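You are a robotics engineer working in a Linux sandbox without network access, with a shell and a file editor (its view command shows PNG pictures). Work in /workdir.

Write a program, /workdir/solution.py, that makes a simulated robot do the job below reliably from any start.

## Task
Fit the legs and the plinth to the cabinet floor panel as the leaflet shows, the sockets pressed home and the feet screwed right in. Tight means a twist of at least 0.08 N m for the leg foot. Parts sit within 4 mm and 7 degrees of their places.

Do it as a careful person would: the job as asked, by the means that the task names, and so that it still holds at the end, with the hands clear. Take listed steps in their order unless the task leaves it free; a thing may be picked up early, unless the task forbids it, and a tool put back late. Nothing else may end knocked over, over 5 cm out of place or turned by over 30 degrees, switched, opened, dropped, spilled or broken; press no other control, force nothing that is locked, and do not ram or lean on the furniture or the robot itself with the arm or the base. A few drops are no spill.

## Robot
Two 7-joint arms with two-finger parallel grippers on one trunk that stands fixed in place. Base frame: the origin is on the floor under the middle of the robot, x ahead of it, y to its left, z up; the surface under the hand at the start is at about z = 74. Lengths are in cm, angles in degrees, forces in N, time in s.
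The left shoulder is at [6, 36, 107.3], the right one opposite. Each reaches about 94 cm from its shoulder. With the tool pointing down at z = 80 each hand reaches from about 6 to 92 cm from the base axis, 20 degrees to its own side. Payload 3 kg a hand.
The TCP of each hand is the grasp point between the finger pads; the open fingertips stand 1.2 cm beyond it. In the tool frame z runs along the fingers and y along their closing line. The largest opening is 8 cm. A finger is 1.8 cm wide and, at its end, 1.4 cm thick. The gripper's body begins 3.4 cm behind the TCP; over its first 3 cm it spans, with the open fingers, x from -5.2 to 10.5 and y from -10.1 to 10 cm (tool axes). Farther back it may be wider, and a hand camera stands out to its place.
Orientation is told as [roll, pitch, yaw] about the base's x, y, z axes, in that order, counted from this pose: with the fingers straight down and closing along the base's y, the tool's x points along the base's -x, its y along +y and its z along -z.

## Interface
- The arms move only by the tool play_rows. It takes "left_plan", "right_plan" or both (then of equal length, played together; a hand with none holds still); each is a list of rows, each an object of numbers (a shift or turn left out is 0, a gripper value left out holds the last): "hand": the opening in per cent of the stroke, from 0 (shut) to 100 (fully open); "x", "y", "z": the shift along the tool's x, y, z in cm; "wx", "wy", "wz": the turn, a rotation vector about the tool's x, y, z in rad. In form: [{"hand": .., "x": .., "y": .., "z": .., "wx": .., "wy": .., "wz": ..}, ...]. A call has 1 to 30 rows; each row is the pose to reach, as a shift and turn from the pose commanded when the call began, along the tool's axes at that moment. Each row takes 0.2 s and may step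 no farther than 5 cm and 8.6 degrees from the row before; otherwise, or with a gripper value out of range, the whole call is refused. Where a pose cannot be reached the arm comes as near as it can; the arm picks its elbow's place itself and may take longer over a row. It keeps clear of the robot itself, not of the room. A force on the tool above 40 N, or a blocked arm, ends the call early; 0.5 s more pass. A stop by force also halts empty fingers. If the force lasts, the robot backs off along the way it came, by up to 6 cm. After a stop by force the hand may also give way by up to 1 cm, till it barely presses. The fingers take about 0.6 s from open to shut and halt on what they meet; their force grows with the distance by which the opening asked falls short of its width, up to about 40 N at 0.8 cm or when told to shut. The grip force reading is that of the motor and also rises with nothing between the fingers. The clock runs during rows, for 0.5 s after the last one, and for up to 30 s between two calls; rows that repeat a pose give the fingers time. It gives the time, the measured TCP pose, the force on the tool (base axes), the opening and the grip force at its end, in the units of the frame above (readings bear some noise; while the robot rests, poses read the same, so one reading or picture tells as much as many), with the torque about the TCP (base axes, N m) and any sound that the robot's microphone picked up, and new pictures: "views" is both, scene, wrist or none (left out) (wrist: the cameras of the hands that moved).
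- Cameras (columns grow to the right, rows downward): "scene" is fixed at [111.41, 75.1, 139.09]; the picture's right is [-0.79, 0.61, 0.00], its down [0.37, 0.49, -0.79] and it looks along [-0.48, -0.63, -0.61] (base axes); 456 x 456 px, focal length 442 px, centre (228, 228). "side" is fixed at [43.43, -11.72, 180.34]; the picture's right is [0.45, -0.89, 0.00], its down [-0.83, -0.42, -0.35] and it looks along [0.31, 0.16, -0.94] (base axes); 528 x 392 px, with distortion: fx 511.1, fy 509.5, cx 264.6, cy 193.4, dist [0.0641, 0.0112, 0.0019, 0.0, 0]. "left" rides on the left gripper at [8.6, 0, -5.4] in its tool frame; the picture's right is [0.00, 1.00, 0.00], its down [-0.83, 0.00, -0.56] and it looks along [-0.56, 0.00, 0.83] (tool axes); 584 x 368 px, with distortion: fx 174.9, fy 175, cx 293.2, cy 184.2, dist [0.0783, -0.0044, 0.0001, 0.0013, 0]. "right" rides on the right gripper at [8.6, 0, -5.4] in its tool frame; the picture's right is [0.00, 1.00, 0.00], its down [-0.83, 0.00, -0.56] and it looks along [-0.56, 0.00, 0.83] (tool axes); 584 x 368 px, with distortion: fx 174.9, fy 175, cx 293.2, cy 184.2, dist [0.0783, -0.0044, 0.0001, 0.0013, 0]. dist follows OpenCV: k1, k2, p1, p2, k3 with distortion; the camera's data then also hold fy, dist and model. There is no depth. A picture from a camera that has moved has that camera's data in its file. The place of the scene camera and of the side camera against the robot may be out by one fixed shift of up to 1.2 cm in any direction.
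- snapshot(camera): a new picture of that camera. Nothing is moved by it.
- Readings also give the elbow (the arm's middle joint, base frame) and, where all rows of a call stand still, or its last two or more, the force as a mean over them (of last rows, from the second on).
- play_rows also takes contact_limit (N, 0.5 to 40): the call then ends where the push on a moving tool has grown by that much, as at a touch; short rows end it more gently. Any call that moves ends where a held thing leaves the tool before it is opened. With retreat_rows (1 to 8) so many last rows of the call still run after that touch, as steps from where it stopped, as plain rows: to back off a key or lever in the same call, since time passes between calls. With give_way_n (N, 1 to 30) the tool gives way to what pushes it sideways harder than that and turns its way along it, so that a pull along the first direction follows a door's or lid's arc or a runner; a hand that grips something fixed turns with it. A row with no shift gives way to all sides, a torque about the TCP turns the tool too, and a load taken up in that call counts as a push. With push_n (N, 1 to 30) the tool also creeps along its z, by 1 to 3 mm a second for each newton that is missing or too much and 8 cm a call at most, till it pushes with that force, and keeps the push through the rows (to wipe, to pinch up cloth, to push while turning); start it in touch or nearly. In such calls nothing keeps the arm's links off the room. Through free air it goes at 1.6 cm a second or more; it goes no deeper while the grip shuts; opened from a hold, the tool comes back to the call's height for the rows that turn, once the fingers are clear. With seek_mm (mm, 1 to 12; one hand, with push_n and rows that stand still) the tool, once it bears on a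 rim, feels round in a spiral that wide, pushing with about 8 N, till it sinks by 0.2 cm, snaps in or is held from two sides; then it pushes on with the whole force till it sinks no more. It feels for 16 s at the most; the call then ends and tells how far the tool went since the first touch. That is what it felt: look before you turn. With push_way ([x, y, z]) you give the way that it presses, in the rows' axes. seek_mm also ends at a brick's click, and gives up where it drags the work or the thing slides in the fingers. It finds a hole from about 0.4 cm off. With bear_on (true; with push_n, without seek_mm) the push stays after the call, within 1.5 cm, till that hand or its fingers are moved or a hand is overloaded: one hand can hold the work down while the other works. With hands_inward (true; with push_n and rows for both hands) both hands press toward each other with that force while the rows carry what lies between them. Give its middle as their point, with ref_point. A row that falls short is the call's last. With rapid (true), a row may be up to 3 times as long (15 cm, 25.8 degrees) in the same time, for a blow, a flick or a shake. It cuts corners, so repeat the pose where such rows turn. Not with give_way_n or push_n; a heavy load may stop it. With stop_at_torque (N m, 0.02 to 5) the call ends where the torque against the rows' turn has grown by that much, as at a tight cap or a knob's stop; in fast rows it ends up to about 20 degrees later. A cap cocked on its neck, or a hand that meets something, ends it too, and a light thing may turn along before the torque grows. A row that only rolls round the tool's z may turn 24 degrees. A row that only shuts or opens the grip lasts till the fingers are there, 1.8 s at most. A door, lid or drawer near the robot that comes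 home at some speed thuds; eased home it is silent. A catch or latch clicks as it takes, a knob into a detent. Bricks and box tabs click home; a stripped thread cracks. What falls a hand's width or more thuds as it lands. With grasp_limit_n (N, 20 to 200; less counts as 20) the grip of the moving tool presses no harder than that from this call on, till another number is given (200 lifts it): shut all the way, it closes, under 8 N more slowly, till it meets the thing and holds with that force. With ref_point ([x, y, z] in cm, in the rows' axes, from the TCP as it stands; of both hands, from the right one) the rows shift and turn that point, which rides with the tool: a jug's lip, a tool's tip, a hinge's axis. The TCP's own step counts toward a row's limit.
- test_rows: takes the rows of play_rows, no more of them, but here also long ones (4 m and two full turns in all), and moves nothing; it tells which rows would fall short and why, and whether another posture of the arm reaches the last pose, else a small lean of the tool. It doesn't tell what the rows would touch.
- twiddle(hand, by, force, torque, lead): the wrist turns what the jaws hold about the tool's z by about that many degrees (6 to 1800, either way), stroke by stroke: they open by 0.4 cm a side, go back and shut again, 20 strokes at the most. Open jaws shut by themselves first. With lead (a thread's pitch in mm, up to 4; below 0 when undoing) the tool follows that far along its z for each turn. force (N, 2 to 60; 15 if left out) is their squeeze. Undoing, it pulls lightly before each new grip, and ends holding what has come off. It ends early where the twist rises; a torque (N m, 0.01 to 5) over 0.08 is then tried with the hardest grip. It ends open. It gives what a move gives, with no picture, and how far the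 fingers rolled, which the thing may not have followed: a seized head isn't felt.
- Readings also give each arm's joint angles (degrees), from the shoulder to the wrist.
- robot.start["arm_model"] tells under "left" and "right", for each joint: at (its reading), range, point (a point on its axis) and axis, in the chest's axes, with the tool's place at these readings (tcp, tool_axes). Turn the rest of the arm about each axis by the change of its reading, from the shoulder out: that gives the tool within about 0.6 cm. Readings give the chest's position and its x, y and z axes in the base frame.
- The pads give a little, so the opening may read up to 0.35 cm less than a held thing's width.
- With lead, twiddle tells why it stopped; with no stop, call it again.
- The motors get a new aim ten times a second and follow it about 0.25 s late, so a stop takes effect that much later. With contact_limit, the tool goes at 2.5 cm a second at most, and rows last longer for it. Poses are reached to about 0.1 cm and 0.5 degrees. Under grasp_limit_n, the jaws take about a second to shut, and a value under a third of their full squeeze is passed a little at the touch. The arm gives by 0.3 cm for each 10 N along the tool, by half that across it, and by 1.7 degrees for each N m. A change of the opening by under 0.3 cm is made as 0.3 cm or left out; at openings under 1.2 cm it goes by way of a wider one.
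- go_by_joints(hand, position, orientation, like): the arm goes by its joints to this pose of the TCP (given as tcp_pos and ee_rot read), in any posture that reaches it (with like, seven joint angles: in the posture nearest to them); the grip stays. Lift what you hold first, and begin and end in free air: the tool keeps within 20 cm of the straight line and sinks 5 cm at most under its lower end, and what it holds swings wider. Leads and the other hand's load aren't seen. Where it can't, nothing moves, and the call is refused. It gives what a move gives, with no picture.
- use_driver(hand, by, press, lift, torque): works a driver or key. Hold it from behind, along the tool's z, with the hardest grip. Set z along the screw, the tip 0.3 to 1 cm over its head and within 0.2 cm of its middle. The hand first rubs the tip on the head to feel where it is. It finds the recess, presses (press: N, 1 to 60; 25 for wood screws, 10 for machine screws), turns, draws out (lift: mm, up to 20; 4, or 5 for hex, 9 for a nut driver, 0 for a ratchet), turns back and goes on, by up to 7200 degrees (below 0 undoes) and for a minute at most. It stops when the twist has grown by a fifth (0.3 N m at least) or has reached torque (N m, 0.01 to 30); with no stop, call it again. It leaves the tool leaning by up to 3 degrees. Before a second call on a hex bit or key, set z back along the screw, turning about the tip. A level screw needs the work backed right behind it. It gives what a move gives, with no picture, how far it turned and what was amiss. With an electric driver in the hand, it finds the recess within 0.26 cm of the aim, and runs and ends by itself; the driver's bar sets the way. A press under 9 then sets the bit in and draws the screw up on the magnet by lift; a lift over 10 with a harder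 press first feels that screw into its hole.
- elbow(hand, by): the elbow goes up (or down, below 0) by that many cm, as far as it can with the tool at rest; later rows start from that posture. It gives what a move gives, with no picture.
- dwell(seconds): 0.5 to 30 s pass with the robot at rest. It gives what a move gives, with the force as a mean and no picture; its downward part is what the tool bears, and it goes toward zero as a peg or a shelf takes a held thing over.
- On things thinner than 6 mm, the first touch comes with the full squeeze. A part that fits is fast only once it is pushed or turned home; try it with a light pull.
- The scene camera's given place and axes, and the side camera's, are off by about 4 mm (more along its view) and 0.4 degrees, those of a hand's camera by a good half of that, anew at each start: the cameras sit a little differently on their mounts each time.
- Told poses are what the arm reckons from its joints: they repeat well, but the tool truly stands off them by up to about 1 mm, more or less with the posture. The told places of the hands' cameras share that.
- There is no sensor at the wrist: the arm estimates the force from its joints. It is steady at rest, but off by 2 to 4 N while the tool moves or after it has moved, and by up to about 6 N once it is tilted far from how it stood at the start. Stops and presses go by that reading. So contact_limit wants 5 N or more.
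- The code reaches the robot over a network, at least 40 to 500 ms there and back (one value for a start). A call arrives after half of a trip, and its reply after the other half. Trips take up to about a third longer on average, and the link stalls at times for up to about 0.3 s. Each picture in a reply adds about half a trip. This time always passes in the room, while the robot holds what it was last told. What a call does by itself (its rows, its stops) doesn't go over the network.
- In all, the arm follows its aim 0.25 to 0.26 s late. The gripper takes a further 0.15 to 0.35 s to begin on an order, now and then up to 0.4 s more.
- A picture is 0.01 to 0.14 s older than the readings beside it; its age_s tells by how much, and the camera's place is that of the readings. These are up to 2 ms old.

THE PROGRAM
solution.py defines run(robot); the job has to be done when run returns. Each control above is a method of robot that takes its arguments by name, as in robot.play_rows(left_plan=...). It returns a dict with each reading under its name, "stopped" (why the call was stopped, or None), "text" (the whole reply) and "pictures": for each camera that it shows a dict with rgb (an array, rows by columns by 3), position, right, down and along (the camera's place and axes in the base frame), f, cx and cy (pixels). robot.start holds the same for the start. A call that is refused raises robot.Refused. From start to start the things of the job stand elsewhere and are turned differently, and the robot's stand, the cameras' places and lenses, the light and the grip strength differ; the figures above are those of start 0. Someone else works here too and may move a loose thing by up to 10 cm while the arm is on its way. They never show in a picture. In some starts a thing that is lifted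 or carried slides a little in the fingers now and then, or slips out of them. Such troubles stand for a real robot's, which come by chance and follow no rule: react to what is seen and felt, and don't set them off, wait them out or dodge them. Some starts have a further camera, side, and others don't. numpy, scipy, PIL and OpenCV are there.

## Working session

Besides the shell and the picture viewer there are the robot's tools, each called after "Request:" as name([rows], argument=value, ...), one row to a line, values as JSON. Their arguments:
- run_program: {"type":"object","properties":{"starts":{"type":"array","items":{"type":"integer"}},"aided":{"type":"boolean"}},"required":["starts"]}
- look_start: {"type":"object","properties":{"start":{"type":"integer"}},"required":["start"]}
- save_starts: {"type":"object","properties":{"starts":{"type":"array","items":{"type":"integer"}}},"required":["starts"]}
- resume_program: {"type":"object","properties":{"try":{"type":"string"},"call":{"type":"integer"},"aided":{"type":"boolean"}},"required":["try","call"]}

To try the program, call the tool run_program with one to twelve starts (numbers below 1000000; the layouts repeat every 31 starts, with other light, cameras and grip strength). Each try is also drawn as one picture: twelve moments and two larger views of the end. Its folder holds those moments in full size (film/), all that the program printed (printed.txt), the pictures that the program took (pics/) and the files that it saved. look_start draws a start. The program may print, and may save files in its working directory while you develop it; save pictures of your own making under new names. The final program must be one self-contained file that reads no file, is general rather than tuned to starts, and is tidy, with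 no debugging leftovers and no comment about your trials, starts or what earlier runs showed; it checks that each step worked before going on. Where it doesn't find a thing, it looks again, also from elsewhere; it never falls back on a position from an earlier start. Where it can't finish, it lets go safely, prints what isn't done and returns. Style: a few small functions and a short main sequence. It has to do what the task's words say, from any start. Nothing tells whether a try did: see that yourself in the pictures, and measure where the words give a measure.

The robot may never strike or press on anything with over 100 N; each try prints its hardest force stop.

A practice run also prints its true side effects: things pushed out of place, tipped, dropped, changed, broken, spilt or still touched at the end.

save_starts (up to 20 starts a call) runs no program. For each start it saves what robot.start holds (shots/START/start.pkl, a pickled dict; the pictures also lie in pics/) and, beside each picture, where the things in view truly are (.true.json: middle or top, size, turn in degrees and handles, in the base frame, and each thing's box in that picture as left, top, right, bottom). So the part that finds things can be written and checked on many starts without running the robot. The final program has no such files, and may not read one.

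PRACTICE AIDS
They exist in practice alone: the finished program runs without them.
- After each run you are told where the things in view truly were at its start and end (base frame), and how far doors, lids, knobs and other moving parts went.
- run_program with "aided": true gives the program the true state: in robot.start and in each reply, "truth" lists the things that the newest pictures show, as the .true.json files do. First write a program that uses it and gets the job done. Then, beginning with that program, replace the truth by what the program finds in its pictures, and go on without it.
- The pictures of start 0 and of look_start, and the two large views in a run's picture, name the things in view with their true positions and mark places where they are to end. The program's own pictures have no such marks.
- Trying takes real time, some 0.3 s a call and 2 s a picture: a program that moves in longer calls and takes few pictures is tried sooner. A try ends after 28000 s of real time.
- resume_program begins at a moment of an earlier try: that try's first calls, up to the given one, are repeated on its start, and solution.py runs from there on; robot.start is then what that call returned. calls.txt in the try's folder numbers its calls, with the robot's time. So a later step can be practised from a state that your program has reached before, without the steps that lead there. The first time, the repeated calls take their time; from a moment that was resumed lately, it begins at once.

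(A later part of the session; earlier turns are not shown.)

View /workdir/o.png

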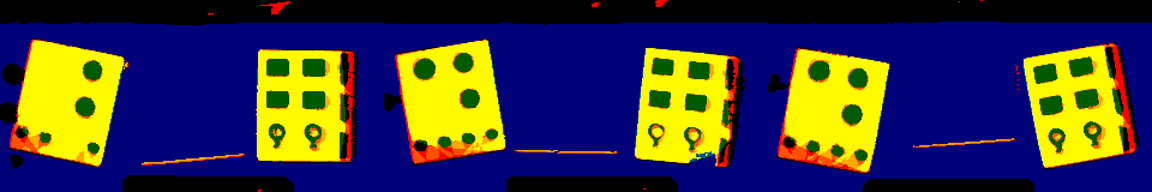

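```bash
cd /workdir; ls; wc -l src/*.py
```

```text
L.py
__pycache__
base.py
c1.py
c2.py
c3.py
cases.pkl
dev.py
devlog.py
e1.py
e10.py
e2.py
e3.py
e4.py
e5.py
e6.py
e7.py
e8.py
e9.py
ed.py
found
geo.py
h1.py
h10.py
h11.py
h12.py
h13.py
h14.py
h15.py
h16.py
h17.py
h18.py
h19.py
h2.py
h20.py
h21.py
h22.py
h23.py
h24.py
h25.py
h26.py
h27.py
h28.py
h29.py
h3.py
h30.py
h31.py
h32.py
h33.py
h34.py
h35.py
h36.py
h37.py
h38.py
h39.py
h4.py
h40.py
h41.py
h42.py
h43.py
h44.py
h5.py
h50.py
h51.py
h52.err
h52.out
h52.py
h53.py
h54.py
h55.py
h56.py
h57.py
h58.py
h59.py
h6.py
h60.py
h61.py
h62.py
h7.py
h8.py
h9.py
held.pkl
lg.sh
lr.sh
lt.sh
m1.py
mk.sh
mont.py
o.png
o1.png
o2.png
p.out
p1.py
pics
q.py
runs
shots
solution.py
src
src_v1
src_v2
src_v3
src_v4
src_v5
src_v6
start0
t1.py
t10.py
t11.py
t2.py
t3.py
t4.py
t5.py
t6.py
t7.py
t8.py
t9.py
tp.py
tp1.txt
tp2.txt
tt.py
u1.py
u2.py
u3.py
u4.py
u5.py
u6.py
u7.py
v
vm.py
x0.py
x1.py
xd.py
xe.py
xf.py
xm.py
xr.py
xs.py
xt.py
  169 src/a_geometry.py
  421 src/b_vision.py
  155 src/c_arm.py
  289 src/d_bench.py
  158 src/e_plan.py
  357 src/f_steps.py
 1549 total
```

```bash
cd /workdir; cat src/a_geometry.py src/b_vision.py
```

```text
"""Fit four legs and a plinth to a cabinet floor panel, in the order of the leaflet.

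Lengths are in cm, angles in degrees, forces in N. Poses are 4 x 4 matrices in the base frame.
"""
import contextlib
import functools
import itertools
from collections import Counter, namedtuple

import cv2
import numpy as np
from numpy.linalg import inv, norm
from scipy import ndimage
from scipy.spatial import ConvexHull
from scipy.spatial.transform import Rotation
from scipy.stats import siegelslopes

# ---------------------------------------------------------------- poses

UP = np.array([0.0, 0.0, 1.0])
FINGERS_DOWN = np.diag([-1.0, 1.0, -1.0, 1.0])


def frame(at=(0, 0, 0), yaw=0, pitch=0, roll=0):
    pose = np.eye(4)
    pose[:3, :3] = Rotation.from_euler('ZXY', [yaw, roll, pitch], degrees=True).as_matrix()
    pose[:3, 3] = at
    return pose


def tool(at, yaw=0, tilt=0):
    """A tool pose; with a tilt the fingers point forward, away from the hand's camera."""
    return frame(at, yaw, -tilt) @ FINGERS_DOWN


def shifted(pose, by):
    return frame(by) @ pose


def raised(pose, by):
    return shifted(pose, by * UP)


def nudged(pose, step, about):
    """The pose after a small shift and turn (six numbers; the turn in rad, about a point)."""
    change = np.eye(4)
    change[:3, :3] = Rotation.from_rotvec(step[3:]).as_matrix()
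    change[:3, 3] = step[:3] + about - change[:3, :3] @ about
    return change @ pose


def place(pose, points):
    return points @ pose[:3, :3].T + pose[:3, 3]


def heading(pose):
    return np.degrees(np.arctan2(pose[1, 0], pose[0, 0]))


def lean(pose):
    return np.degrees(np.arccos(np.clip(abs(pose[2, 2]), 0, 1)))


def angle_between(one, other):
    return np.degrees(np.arccos(np.clip(((one * other)[:3, :3].sum() - 1) / 2, -1, 1)))


def wrap(angle, period=360):
    return (angle + period / 2) % period - period / 2


def unit(vectors):
    return vectors / (norm(vectors, axis=-1, keepdims=True) + 1e-12)


# ---------------------------------------------------------------- shapes

class Solid:
    """A convex piece of a shape, with points strung along its edges; a rim is only a line on a top face."""

    def __init__(self, corners, rim=False):
        self.corners, self.rim = np.array(corners, float), rim
        hull = ConvexHull(self.corners)
        self.planes = np.unique(hull.equations.round(6), axis=0)
        marks = []
        for face, k in np.ndindex(hull.neighbors.shape):
            one, other = hull.equations[[face, hull.neighbors[face, k]], :3]
            if face < hull.neighbors[face, k] and one @ other < 0.9999:
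                a, b = self.corners[np.delete(hull.simplices[face], k)]
                count = max(int(norm(b - a) / (0.25 if rim else 0.35)), 1)
                marks += [(a + (b - a) * (i + 0.5) / count, b - a, one, other) for i in range(count)]
        self.points, self.ways, self.one, self.other = np.transpose(marks, (1, 0, 2))

    def outline(self, eye):
        """The edge points on the outline seen from eye, their outward normals, and whether they are a rim's."""
        sight = self.points - eye
        chosen = (sight * self.one).sum(1) * (sight * self.other).sum(1) < 0
        chosen &= not self.rim or unit(sight.mean(0))[2] < -0.15
        normals = unit(np.cross(self.ways[chosen], sight[chosen]))
        outward = np.sign((normals * (self.one + self.other)[chosen]).sum(1))
        return self.points[chosen], normals * outward[:, None], np.full(len(normals), self.rim)

    def entry(self, eye, points):
        """Where the sight lines to the points enter the solid (1 at the point, inf if never)."""
        slope = (points - eye) @ self.planes[:, :3].T + 1e-12
        cross = -(self.planes[:, :3] @ eye + self.planes[:, 3]) / slope
        first = np.where(slope < 0, cross, 0).max(1)
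        return np.where(first < np.where(slope > 0, cross, np.inf).min(1), first, np.inf)

    def depth(self, points):
        """Roughly how far inside the points lie; below zero outside."""
        return -(points @ self.planes[:, :3].T + self.planes[:, 3]).max(-1)


def box(xs, ys, zs, rim=False):
    return Solid(list(itertools.product(xs, ys, zs)), rim)


def rod(radii, zs, y=0, sides=24, rim=False):
    turns = np.arange(sides) * 2 * np.pi / sides
    return Solid([(r * np.cos(a), y + r * np.sin(a), z) for a in turns for r, z in np.broadcast(radii, zs)], rim)


TABLE, PANEL_TOP, TRAY_TOP = 74.0, 75.8, 76.4
SAFE_LEVEL = 91.0  # no part stands higher
PANEL_HALF = (14.6, 13.2)
LEGS = [(7.5, 8.8), (7.5, -8.8), (-9.7, 8.8), (-9.7, -8.8)]  # the first two at the green edge
PEG = 1.6

# Each shape stands as it does when fitted, with its x toward the green edge.
SHAPES = {
    'socket': [box((-2.17, 2.17), (-2.77, 2.77), (0, 0.4)), rod(2.02, (0.4, 2.6)),
               rod(0.4, (-1.1, 0), y=PEG, sides=8), rod(0.4, (-1.1, 0), y=-PEG, sides=8),
               rod(1.5, (2.59, 2.6), sides=6, rim=True)],
    'tube': [rod(1.48, (0.05, 2.15), sides=6), rod((1.6, 1.6, 1.42), (2.15, 11.4, 11.6))],
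    'clip': [rod(2.06, (0, 1.4)), box((1.9, 3.5), (-0.28, 0.28), (0, 1.4)), box((3.5, 3.75), (-1, 1), (0, 1.4)),
             rod(1.64, (1.39, 1.4), sides=32, rim=True), rod(2.06, (1.39, 1.4), rim=True),
             box((2.2, 3.4), (-0.28, 0.28), (1.39, 1.4), rim=True), box((3.5, 3.75), (-1, 1), (1.39, 1.4), rim=True)],
    'foot': [rod(1.0, (0, 2.2), sides=12), rod(2.62, (2.2, 3.5))],
    'plinth': [box((-0.8, 0.8), (-13.2, 13.2), (0, 14.5)),
               box((-1.7, -0.8), (7.3, 10.3), (1.85, 4.5)), box((-1.7, -0.8), (-10.3, -7.3), (1.85, 4.5))],
    'panel': [box((-PANEL_HALF[0], PANEL_HALF[0]), (-PANEL_HALF[1], PANEL_HALF[1]), (TABLE - PANEL_TOP, 0))],
    'spigot': [rod(1.48, (0.05, 2.15), sides=6)],
    'finger': [Solid([(x, y, z) for x in (-1, 1) for z, thick in ((1.3, 1.5), (-3.4, 3)) for y in (0, thick)])],
    'holes': [rod(0.47, (-0.01, 0), y=y, sides=12) for y in (PEG, -PEG)],
}
SIZES = {kind: max(norm(solid.corners, axis=1).max() for solid in shape) + 0.3 for kind, shape in SHAPES.items()}

# The kinds in the leaflet's order. legs: where they go, in turn; grip: the least and most width between
# the jaws; tips: the fingertips' height on the part; period: the turn after which it fits again; hover: how
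# far over its entry it is held for a last look. Heights over the panel: entry, where it meets what takes
# it; release, where the hand lets go; home, where it ends.
Kind = namedtuple('Kind', 'legs grip tips tilts period hover entry release home')
KINDS = {
    'socket': Kind((2, 3, 0, 1), (3.3, 4.4), 0.7, (0, 12, 25, 38), 180, 6, 1.1, 0, 0),
    'tube': Kind((0, 1, 2, 3), (2.8, 3.5), 7.75, (0, 12, 24, 36), 60, 4.5, 2.6, 0.4, 0.4),
    'clip': Kind((1, 0), (5.4, 6.1), 0.25, (0, 8), 360, 5, 12, 7.9, 2.6),
    'foot': Kind((0, 1, 2, 3), (4.8, 5.6), 2.2, (0, 14, 28, 40, 52), 15, 4.5, 12, 11.45, 9.85),
    'plinth': Kind((0,), (1.2, 1.9), 10.7, (0, 5), 360, 4, 4, 0, 0),
}


def over_panel(panel, points):
    return (abs(place(inv(panel), points)[..., :2]) < PANEL_HALF).all(-1)


def seat(kind, leg, height):
    """Where a part goes, in the panel's frame, at a height over the panel."""
    return frame((LEGS[0][0] + 4.72, 0, height) if kind == 'plinth' else (*LEGS[leg], height))
# ---------------------------------------------------------------- seeing

class Camera:
    """What is learnt about a hand camera: how it sits on its mount, and its white."""

    def __init__(self):
        self.mount = np.eye(4)
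        self.white = None


class View:
    """One picture of a hand camera, in balanced colours."""
    CLEAR_ROWS = 228  # the fingers stand below this row

    def __init__(self, picture, camera):
        self.camera = camera
        self.told = np.eye(4)
        self.told[:3] = np.transpose([picture[key] for key in ('right', 'down', 'along', 'position')])
        self.focus = np.array([picture['f'], picture.get('fy', picture['f'])])
        self.centre = np.array([picture['cx'], picture['cy']])
        self.lens = picture.get('dist', np.zeros(5))
        rgb = cv2.GaussianBlur(np.float32(picture['rgb']), (0, 0), 0.7)
        if camera.white is None:
            camera.white = white_of(rgb)
        self.rgb = rgb / camera.white / rgb.mean()
        self.light = self.rgb.mean(2)
        self.blue = self.rgb[..., 2] - self.rgb[..., 0]
        self.cues = np.dstack([self.light, 2 * abs(self.blue)])  # all round is lighter or more coloured than a part

    @property
    def pose(self):
        return self.told @ self.camera.mount

    @property
    def eye(self):
        return self.pose[:3, 3]

    def project(self, points):
        x, y, z = np.moveaxis(place(inv(self.pose), points), -1, 0)
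        x, y = np.clip([x, y] / np.maximum(z, 0.01), -2.2, 2.2)
        k1, k2, p1, p2, k3 = self.lens
        r = x * x + y * y
        bulge = 1 + r * (k1 + r * (k2 + r * k3)) + 2 * (p1 * y + p2 * x)
        return np.stack([x * bulge + p2 * r, y * bulge + p1 * r], -1) * self.focus + self.centre

    def sample(self, image, points, rows=CLEAR_ROWS):
        """The image's values at these points of the room; NaN where they are out of sight."""
        spots = np.float32(self.project(points)).reshape(-1, 2)
        sheet = np.resize(spots, (len(spots) // 256 + 1, 256, 2))
        values = cv2.remap(image[:rows], sheet, None, cv2.INTER_LINEAR, borderValue=(np.nan,) * 4)
        return values.reshape(-1, *image.shape[2:])[:len(spots)].reshape(points.shape[:-1] + image.shape[2:])

    def on_level(self, points, level):
        """Where the sight lines through the points meet a level."""
        sight = points - self.eye
        return self.eye + sight * (level - self.eye[2]) / np.minimum(sight[..., 2:], -1e-3)

    def passes(self, target, point):
        """How near the sight line to the target comes to a point."""
        sight, offset = target - self.eye, point - self.eye
        return norm(offset - sight * np.clip(offset @ sight / (sight @ sight), 0, 1))

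    def clear_of(self, things):
        """An image that is 0 where one of the things shows and 1 elsewhere."""
        image = np.ones_like(self.light)
        for points in (place(pose, solid.points) for kind, pose in things for solid in SHAPES[kind]):
            cv2.fillConvexPoly(image, cv2.convexHull(np.int32(self.project(points))), 0)
        return cv2.erode(image, None)

    def bare(self, points, panel):
        """Whether bare table, tray or panel shows at the points, so that nothing stands there."""
        blue, light = self.sample(self.blue, points), self.sample(self.light, points)
        board = self.sample(self.light, place(panel, np.mgrid[-14:15, -13:14, :1].T.reshape(-1, 3)))
        white = light > 0.8 * np.nanpercentile(np.append(board, [1] * 20), 75)
        white &= over_panel(panel, self.on_level(points, PANEL_TOP))
        return (blue > 0.13 * (light + 0.4)) | (-blue > 0.21 * (light + 0.3)) | white


def white_of(rgb):
    """The colour cast of a picture, from its bright and nearly grey pixels."""
    pixels = rgb.reshape(-1, 3)
    pixels = pixels[pixels.max(1) < 245]
    pixels = pixels[pixels.min(1) > np.percentile(pixels.min(1), 75)]
    return np.float32(np.median(pixels / pixels.mean(1, keepdims=True), 0) / [1.02, 1.01, 0.97])


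def edges(view, kind, pose, reach, others=(), rows=View.CLEAR_ROWS, ground=0):
    """Look for a shape's outline within reach (cm) of where the pose puts it.

    Gives, for each point of the outline in sight: the point, its outward normal, how far out
    the picture's edge lies, the size of a pixel there and the edge's strength.
    """
    eye = place(inv(pose), view.eye)
    points, normals, rims = map(np.concatenate, zip(*(solid.outline(eye) for solid in SHAPES[kind])))
    points, normals = place(pose, points), normals @ pose[:3, :3].T
    free = points[:, 2] > ground - 0.25
    for other, at in ((kind, pose), *others):
        if view.passes(pose[:3, 3], at[:3, 3]) > SIZES[kind] + SIZES[other]:
            continue
        back = inv(at)
        beside = place(back, points + normals * (0.08 if at is pose else 0.25))
        for solid in SHAPES[other]:
            entry = solid.entry(place(back, view.eye), beside)
            clear = view.eye[2] + np.minimum(entry, 1e3) * (points[:, 2] - view.eye[2]) < ground
            free &= clear | rims & (at is pose or entry > 1)
    points, normals, rims = points[free], normals[free], rims[free]
    pixel = norm(points - view.eye, axis=1) / view.focus[0]
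    span = np.maximum(reach, 1.5 * pixel)[:, None] * np.linspace(-1, 1, 15)
    line = points[:, None] + normals[:, None] * span[..., None]
    half = normals[:, None] * pixel[:, None, None] * 0.7
    outer, inner = view.sample(view.cues, np.array([line + half, line - half]), rows)
    rise = norm(np.where(rims[:, None, None] | (outer > inner), outer - inner, 0 * outer * inner), axis=-1)
    seen = ~np.isnan(rise).any(1)
    rise, span = rise[seen], span[seen]
    index = np.arange(len(rise))
    best = np.clip((rise * (1 - 0.3 * np.linspace(-1, 1, 15) ** 2)).argmax(1), 1, 13)
    before, peak, after = (rise[index, best + k] for k in (-1, 0, 1))
    between = np.clip((after - before) / np.maximum(4 * peak - 2 * before - 2 * after, 1e-6), -1, 1)
    offsets = span[index, best] + between * span[:, -1] / 7
    return points[seen], normals[seen], offsets, pixel[seen], np.clip(peak / 0.1, 0, 1)


def slopes(points, normals, about):
    """How each outline point moves along its normal under a small shift and turn."""
    return np.hstack([normals, np.cross(points - about, normals)])


def trust(offsets, pixel, strength, reach):
    return strength / (1 + (offsets / np.maximum(reach / 3, pixel / 2)) ** 2) ** 2 / (2 * pixel) ** 2


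def fit(measure, pose, freedom, pivot=None, reaches=(0.7, 0.7, 0.4, 0.4, 0.2, 0.2), fewest=25):
    """Move a pose till its outline lies on the pictures' edges.

    measure(pose, reach) lists edges; freedom tells how far the pose may be out along (cm) and
    about (degrees) the axes of the pivot. Gives the pose and the share of the outline that is met.
    """
    pivot = frame(pose[:3, 3]) if pivot is None else pivot
    spread = np.kron(np.eye(2), pivot[:3, :3]) * np.r_[freedom[:3], np.radians(freedom[3:])]
    moved = np.zeros(6)
    for reach in reaches:
        points, normals, offsets, pixel, strength = map(np.concatenate, zip(*measure(pose, reach)))
        slope = slopes(points, normals, pivot[:3, 3]) @ spread
        weighted = slope.T * trust(offsets, pixel, strength, reach)
        step = np.linalg.solve(weighted @ slope + np.eye(6), weighted @ offsets - moved)
        moved += step
        pose = nudged(pose, spread @ step, pivot[:3, 3])
    met = strength * (abs(offsets - slope @ step) < 0.04 + 0.6 * pixel)
    return pose, met.sum() / max(len(met), fewest)


def calibrate(views, panel):
    """Find the panel's pose and how the cameras sit on their mounts from the panel's holes."""
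    cameras = list({view.camera: None for view in views})
    for camera in cameras:
        camera.mount = np.eye(4)
    spread = np.r_[2, 2, 0.01, 0, 0, 0.1, np.tile([0.3, 0.3, 0.3, 0.007, 0.007, 0.007], len(cameras))]
    moved = np.zeros(len(spread))
    for reach in (1.4, 1.4, 1, 1, 0.7, 0.7, 0.5, 0.5, 0.3, 0.3, 0.2, 0.2):
        matrix, pull, met = np.eye(len(spread)), -moved, []
        for view, leg in itertools.product(views, LEGS):
            points, normals, offsets, pixel, strength = edges(view, 'holes', panel @ frame((*leg, 0)), reach)
            slope = np.zeros((len(points), len(spread)))
            slope[:, :6] = slopes(points, normals, panel[:3, 3])
            first = 6 + 6 * cameras.index(view.camera)
            slope[:, first:first + 6] = -slopes(points, normals, view.eye) @ np.kron(np.eye(2), view.pose[:3, :3])
            weighted = (slope * spread).T * trust(offsets, pixel, strength, reach) * 4
            matrix, pull = matrix + weighted @ (slope * spread), pull + weighted @ offsets
            met += list(strength * (abs(offsets) < 0.04 + 0.6 * pixel))
        step = np.linalg.solve(matrix, pull)
        moved += step
        panel_step, *camera_steps = (spread * step).reshape(-1, 6)
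        panel = nudged(panel, panel_step, panel[:3, 3])
        for camera, change in zip(cameras, camera_steps):
            camera.mount = camera.mount @ nudged(np.eye(4), change, np.zeros(3))
    return panel, sum(met) / max(len(met), 100)


class Grid:
    """Cells over the bench, at a list of levels."""
    LOW, HIGH = np.array([42.0, -55.0]), np.array([102.0, 70.0])

    def __init__(self, size, levels):
        self.size, self.levels = size, np.array(levels, float)
        xs, ys = (np.arange(low, high, size) for low, high in zip(self.LOW, self.HIGH))
        self.points = np.stack(np.meshgrid(xs, ys, self.levels, indexing='ij'), -1)

    def cells(self, points):
        """The indices of the cells under the points."""
        steps = np.round((points[:, :2] - self.LOW) / self.size).astype(int)
        return tuple(np.clip(steps, 0, np.subtract(self.points.shape[:2], 1)).T)

    def mean(self, values, cells, marks):
        """For each cell (two indices) the mean of the values at the marks (dx, dy, z) around it."""
        steps = np.round(marks[:, :2] / self.size).astype(int)
        level = abs(marks[:, 2:] - self.levels).argmin(1)
        flat = (cells[:, :1] + steps[:, 0]) * values.shape[1] + cells[:, 1:] + steps[:, 1]
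        return values.take(flat * values.shape[2] + level, mode='clip').mean(1)

    def heights(self, things, margin, ground=0):
        """A map of the highest of the things (kind and pose) within a margin of each cell."""
        heights = np.zeros(self.points.shape[:2], np.float32) + np.float32(ground)
        for corners in (place(pose, solid.corners) for kind, pose in things for solid in SHAPES[kind]):
            outline = cv2.convexHull(np.int32((corners[:, 1::-1] - self.LOW[::-1]) / self.size * 16))
            heights = np.maximum(heights, cv2.fillConvexPoly(0 * heights, outline, corners[:, 2].max(), shift=4))
        size = 2 * round(margin / self.size) + 1
        return cv2.dilate(heights, cv2.getStructuringElement(cv2.MORPH_ELLIPSE, (size, size)))


def hulls(mask):
    """The large patches of a map, each filled out to its convex hull."""
    patches = np.uint8(ndimage.binary_opening(mask, np.ones((3, 3))))
    for outline in cv2.findContours(patches, cv2.RETR_EXTERNAL, cv2.CHAIN_APPROX_SIMPLE)[0]:
        cv2.fillConvexPoly(patches, cv2.convexHull(outline), int(cv2.contourArea(outline) > 200))
    return patches > 0


def spot_panel(views):
    """Search the bench for a white board with a green far edge. Gives a rough pose and a score."""
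    grid = Grid(0.4, [PANEL_TOP])
    white, green = np.zeros((2, *grid.points.shape[:3]))
    for view in views:
        red, mid, blue = np.moveaxis(view.rgb, 2, 0)
        plain = (view.rgb.min(2) > 1) & (abs(view.blue) < 0.15 * view.light)
        white = np.fmax(white, view.sample(np.float32(plain), grid.points))
        green = np.fmax(green, view.sample(np.clip((mid - np.maximum(red, blue)) * 8, 0, 1), grid.points))
    along = np.linspace(-0.9, 0.9, 12)

    def outline(margin):
        x, y = np.add(PANEL_HALF, margin)
        return [(-x, y * t, 0) for t in along] + [(x * t, side * y, 0) for t in along for side in (1, -1)]
    stripe = [(PANEL_HALF[0] - 0.4, PANEL_HALF[1] * t, 0) for t in along]
    cells = np.argwhere(ndimage.uniform_filter(white[..., 0], 51) > 0.5)
    best = (np.eye(4), 0)
    for yaw in range(-40, 41) if len(cells) else ():
        inner, outer, edge = (place(frame(yaw=yaw), np.array(m)) for m in (outline(-0.5), outline(0.7), stripe))
        score = grid.mean(white, cells, inner) - grid.mean(white, cells, outer) + grid.mean(green, cells, edge)
        if score.max() / 2 > best[1]:
            best = frame(grid.points[(*cells[score.argmax()], 0)], yaw), score.max() / 2
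    return best


def carve(views, panel, floor, known, grid):
    """1 in the cells where something new stands, 0 where a picture sees past to bare ground, else a half.

    floor is a map of the surfaces that parts can lie on, inf elsewhere. Only pictures count in
    which such a surface, and no known thing, lies in line with the cell.
    """
    filled, clear = np.zeros(grid.points.shape[:3], np.float32), [view.clear_of(known) for view in views]
    for row, points in zip(np.array_split(filled, 8), np.array_split(grid.points, 8)):
        points = points.reshape(-1, 3)
        left, sightings = np.flatnonzero(points[:, 2] > floor[grid.cells(points)]), np.zeros(len(points))
        for view, mask in zip(views, clear):
            backed = floor[grid.cells(view.on_level(points[left], TABLE))] < np.inf
            sightings[left] += backed & (view.sample(mask, points[left]) > 0.9)
            left = left[~view.bare(points[left], panel)]
        row.flat[left] = np.where(sightings[left] > 1, 1, 0.5)
    return filled


def corners_of(kind, pose):
    return place(pose, np.vstack([solid.corners for solid in SHAPES[kind]]))


def points_of(kind):
    return np.vstack([solid.points for solid in SHAPES[kind]])


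def middle(kind, pose):
    corners = corners_of(kind, np.eye(4))
    return place(pose, (corners.min(0) + corners.max(0)) / 2)


def resting(kind, ground, pitch=0, spin=0):
    """The pose of a part that rests on the ground, turned over so far, its middle over the origin."""
    pose = frame(pitch=pitch) @ frame(yaw=spin)
    return shifted(pose, [*-middle(kind, pose)[:2], ground - corners_of(kind, pose)[:, 2].min()])


def ground_under(kind, pose):
    """The level that hides what is below it of a part: pegs, spigots and studs stand in holes."""
    return min(pose[2, 3] + 2.1 * (kind in ('tube', 'foot')), TRAY_TOP) if pose[2, 2] > 0.99 else TABLE


# The ways a loose part can lie: its kind, its pose at heading 0, the headings that look different,
# and how far it may be off that pose.
FIXED, LEVEL = (0.1, 0.1, 0.3, 0.1, 0.1, 2), (1, 1, 0.03, 0.3, 0.3, 15)
UPRIGHT, ANYHOW = (1, 1, 1, 0.3, 0.3, 20), (1, 1, 1, 20, 20, 20)
LAID_OUT = [
    ('socket', frame(TRAY_TOP * UP), range(0, 180, 15), LEVEL),
    ('tube', frame((TRAY_TOP - 2.02) * UP), [0], LEVEL),
    ('foot', frame((TRAY_TOP - 2.02) * UP), [0], LEVEL),
    ('foot', resting('foot', TABLE, 55), range(0, 360, 20), LEVEL),
    ('clip', resting('clip', TRAY_TOP), range(0, 360, 15), LEVEL),
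    ('plinth', frame(TRAY_TOP * UP), range(0, 180, 3), LEVEL),
]
FALLS = {  # how far a fallen part may have tipped over, and how it may be spun about its own axis
    'socket': ((5, 30, 55, 85, 115, 150, 175), (0, 45, 90, 135)),
    'tube': ((0, 20, 70, 90, 110), [0]),
    'foot': ((0, 30, 55, 90, 125, 150, 180), [0]),
    'clip': ((0, 30), (0, 90, 180, 270)),
    'plinth': ((), ()),
}
FALLEN = [(kind, resting(kind, ground, pitch, spin), range(0, 360, 10 if kind == 'tube' else 30),
           ANYHOW if pitch else UPRIGHT)
          for kind, ways in FALLS.items() for ground, pitch, spin in itertools.product((TABLE, 75.4, TRAY_TOP), *ways)]
LEVELS = [74.7, 75.3, 76.0, 76.7, 77.5, 78.5, 79.3, 80.2, 82.5, 85.2, 89]


def stencil(kind, pose):
    """Points inside a part that lies so, and points of the free space round it."""
    span, gap = (17, 2.2) if kind == 'plinth' else (7.5, 0.5)
    flat = np.arange(-span, span, 0.3)
    points = np.stack(np.meshgrid(flat, flat, LEVELS, indexing='ij'), -1)
    own = place(inv(pose), points)
    inside = np.max([solid.depth(own) for solid in SHAPES[kind]], 0) > 0.05
    inside &= points[..., 2] > (78 if kind == 'plinth' else ground_under(kind, pose))  # a plinth mirrors the tray
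    shaded = np.maximum.accumulate(inside[..., ::-1], 2)[..., ::-1]
    away = ndimage.distance_transform_edt(~shaded, (0.3, 0.3, 9))
    if kind == 'clip':
        inside &= norm(own[..., :2], axis=-1) > 1.6
    round_it = (away > gap) & (away < gap + 0.6) & inside.any((0, 1))
    return [marks[np.linspace(0, len(marks) - 1, 101).astype(int)] for marks in (points[inside], points[round_it])]


def guesses(filled, grid, stances, known):
    """Score, kind, pose and freedom where the filled cells look like a part, the best few of each stance."""
    low = filled[..., 3:7].mean(2)
    lumps = ndimage.uniform_filter(np.max([low, filled[..., 7], filled[..., :2].mean(2) / 2], 0), 11) > 0.1
    cells = np.argwhere(lumps & (grid.heights(known, 0.9) == 0))
    for kind, stance, yaws, freedom in stances if len(cells) else ():
        inner, outer = stencil(kind, stance)
        scores = np.array([2 * grid.mean(filled, cells, place(frame(yaw=yaw), inner)) - 1
                           - grid.mean(filled, cells, place(frame(yaw=yaw), outer)) for yaw in yaws])
        for _ in range(7):
            turn, cell = np.unravel_index(scores.argmax(), scores.shape)
            if scores[turn, cell] < 0.2:
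                break
            spot = frame([*grid.points[(*cells[cell], 0)][:2], 0], yaws[turn])
            yield scores[turn, cell], kind, spot @ stance, freedom
            scores[:, norm(cells - cells[cell], axis=1) * grid.size < 3] = 0


def fit_part(views, kind, pose, others, freedom):
    """Refine a part's pose in the nearest pictures that show it. Gives the pose and its quality."""
    centre = middle(kind, pose)
    views = sorted(views, key=lambda view: (np.isnan(view.sample(view.light, centre)), norm(view.eye - centre)))[:6]

    def measure(at, reach):
        return [edges(view, kind, at, reach, others, ground=ground_under(kind, at)) for view in views]
    if kind == 'plinth' or freedom == ANYHOW:
        pose = fit(measure, pose, freedom, frame(centre), reaches=(1.5, 1.5, 1, 1))[0]
    if kind == 'plinth':
        pose = max((pose, pose @ frame(yaw=180)), key=lambda at: channel_shine(views, at))
    return fit(measure, pose, freedom, frame(centre))


def channel_shine(views, plinth):
    """How much brighter the plinth is where its metal channels should be than above them."""
    lips = np.array([(-1.7, side * y, z) for side in (1, -1) for y in (7.8, 9.8) for z in (2.7, 3.7)])
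    shine = [view.sample(view.light, place(plinth, lips)) - view.sample(view.light, place(plinth, lips + (0.9, 0, 3.5)))
             for view in views if place(inv(plinth), view.eye)[0] < -6]
    return np.nansum(shine) / (np.isfinite(shine).sum() + 1)


def plinth_top(view):
    """Two points on the middle line of a held plinth's top face, ranged by how wide that looks."""
    rights, downs = np.arange(0.05, 0.7, 0.002), np.linspace(-0.28, 0.22, 40)
    rays = np.stack(np.broadcast_arrays(rights, downs[:, None], 1), -1)
    widths = 0
    for side in (1, -1):
        cues = view.sample(view.cues, place(view.pose, rays * (side, 1, 1)), rows=330)
        rise = norm(ndimage.gaussian_filter1d(cues, 2, axis=1, order=1), axis=-1)
        peaks = (rise > 0.005 + 4 * np.median(rise[:, :30])) & (rise > np.roll(rise, -1, 1))
        widths += np.polyval(siegelslopes(rights[peaks.argmax(1)], downs), downs[[0, -1]])
    return place(view.pose, np.c_[(0, 0), downs[[0, -1]], (1, 1)] * 1.6 / widths[:, None])


def best_fit(views, kind, pose, others, freedom):
    """Fit a part and, while the fit is not good, try again with it turned or shifted."""
    yaws = {'socket': (13, -13, 26, -26, 60, -60), 'clip': range(15, 360, 15), 'plinth': ()}.get(kind, (13, -13))
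    steps = [(0, 1.5, 0), (0, -1.5, 0)] if kind == 'plinth' else np.kron(np.eye(3)[:2], [[0.4], [-0.4]])
    best = fit_part(views, kind, pose, others, freedom)
    for changes in ([frame(yaw=yaw) for yaw in yaws], [frame(step) for step in steps]):
        for start in [best[0] @ change for change in changes]:
            if 0.2 < best[1] < 0.85:
                other = fit_part(views, kind, start, others, freedom)
                best = other if other[1] > best[1] + 0.02 else best
    return best


def any_way_round(views, kind, pose, others):
    """Unless a part's pose fits well, fit it afresh from all the ways it could lie there."""
    own = frame(-middle(kind, np.eye(4)))
    starts = [frame(middle(kind, pose) + rise * UP, yaw, pitch) @ frame(yaw=spin) @ own
              for rise, yaw, pitch, spin in itertools.product((0, 0.9), range(0, 360, 30), *FALLS[kind])]
    quality = fit_part(views, kind, pose, others, FIXED)[1]
    fits = [fit_part(views, kind, start, others, ANYHOW) for start in starts if quality < 0.8]
    return max([(pose, quality + 0.05), *fits], key=lambda found: found[1])[0]


def find_parts(views, panel, floor, stances, known, least=0.5):
    """Find the parts, as kind and pose, that are lacking among the known ones."""
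    grid = Grid(0.3, LEVELS)
    filled, found = carve(views, panel, floor, known, grid), []

    def lacking(kind):
        return sum(other[0] == kind for other in known + found) < len(KINDS[kind].legs)

    def apart(kind, pose):
        return all(norm((middle(kind, pose) - middle(*other[:2]))[:2]) > 3 for other in known + found)
    for refine in (fit_part, best_fit):
        others = [thing[:2] for thing in known + found]
        likely = guesses(filled, grid, [stance for stance in stances if lacking(stance[0])], others)
        tried = [(score, kind, *refine(views, kind, pose, others, freedom), freedom)
                 for score, kind, pose, freedom in sorted(likely, key=lambda guess: -guess[0])[:40]]
        for _, kind, pose, quality, freedom in sorted(tried, key=lambda guess: -guess[3] - guess[0] / 2):
            if quality > least and lacking(kind) and apart(kind, pose):
                found.append((kind, pose, freedom))
    return [(kind, best_fit(views, kind, pose, known + [other[:2] for other in found if other[1] is not pose], freedom)[0])
            for kind, pose, freedom in found]
```

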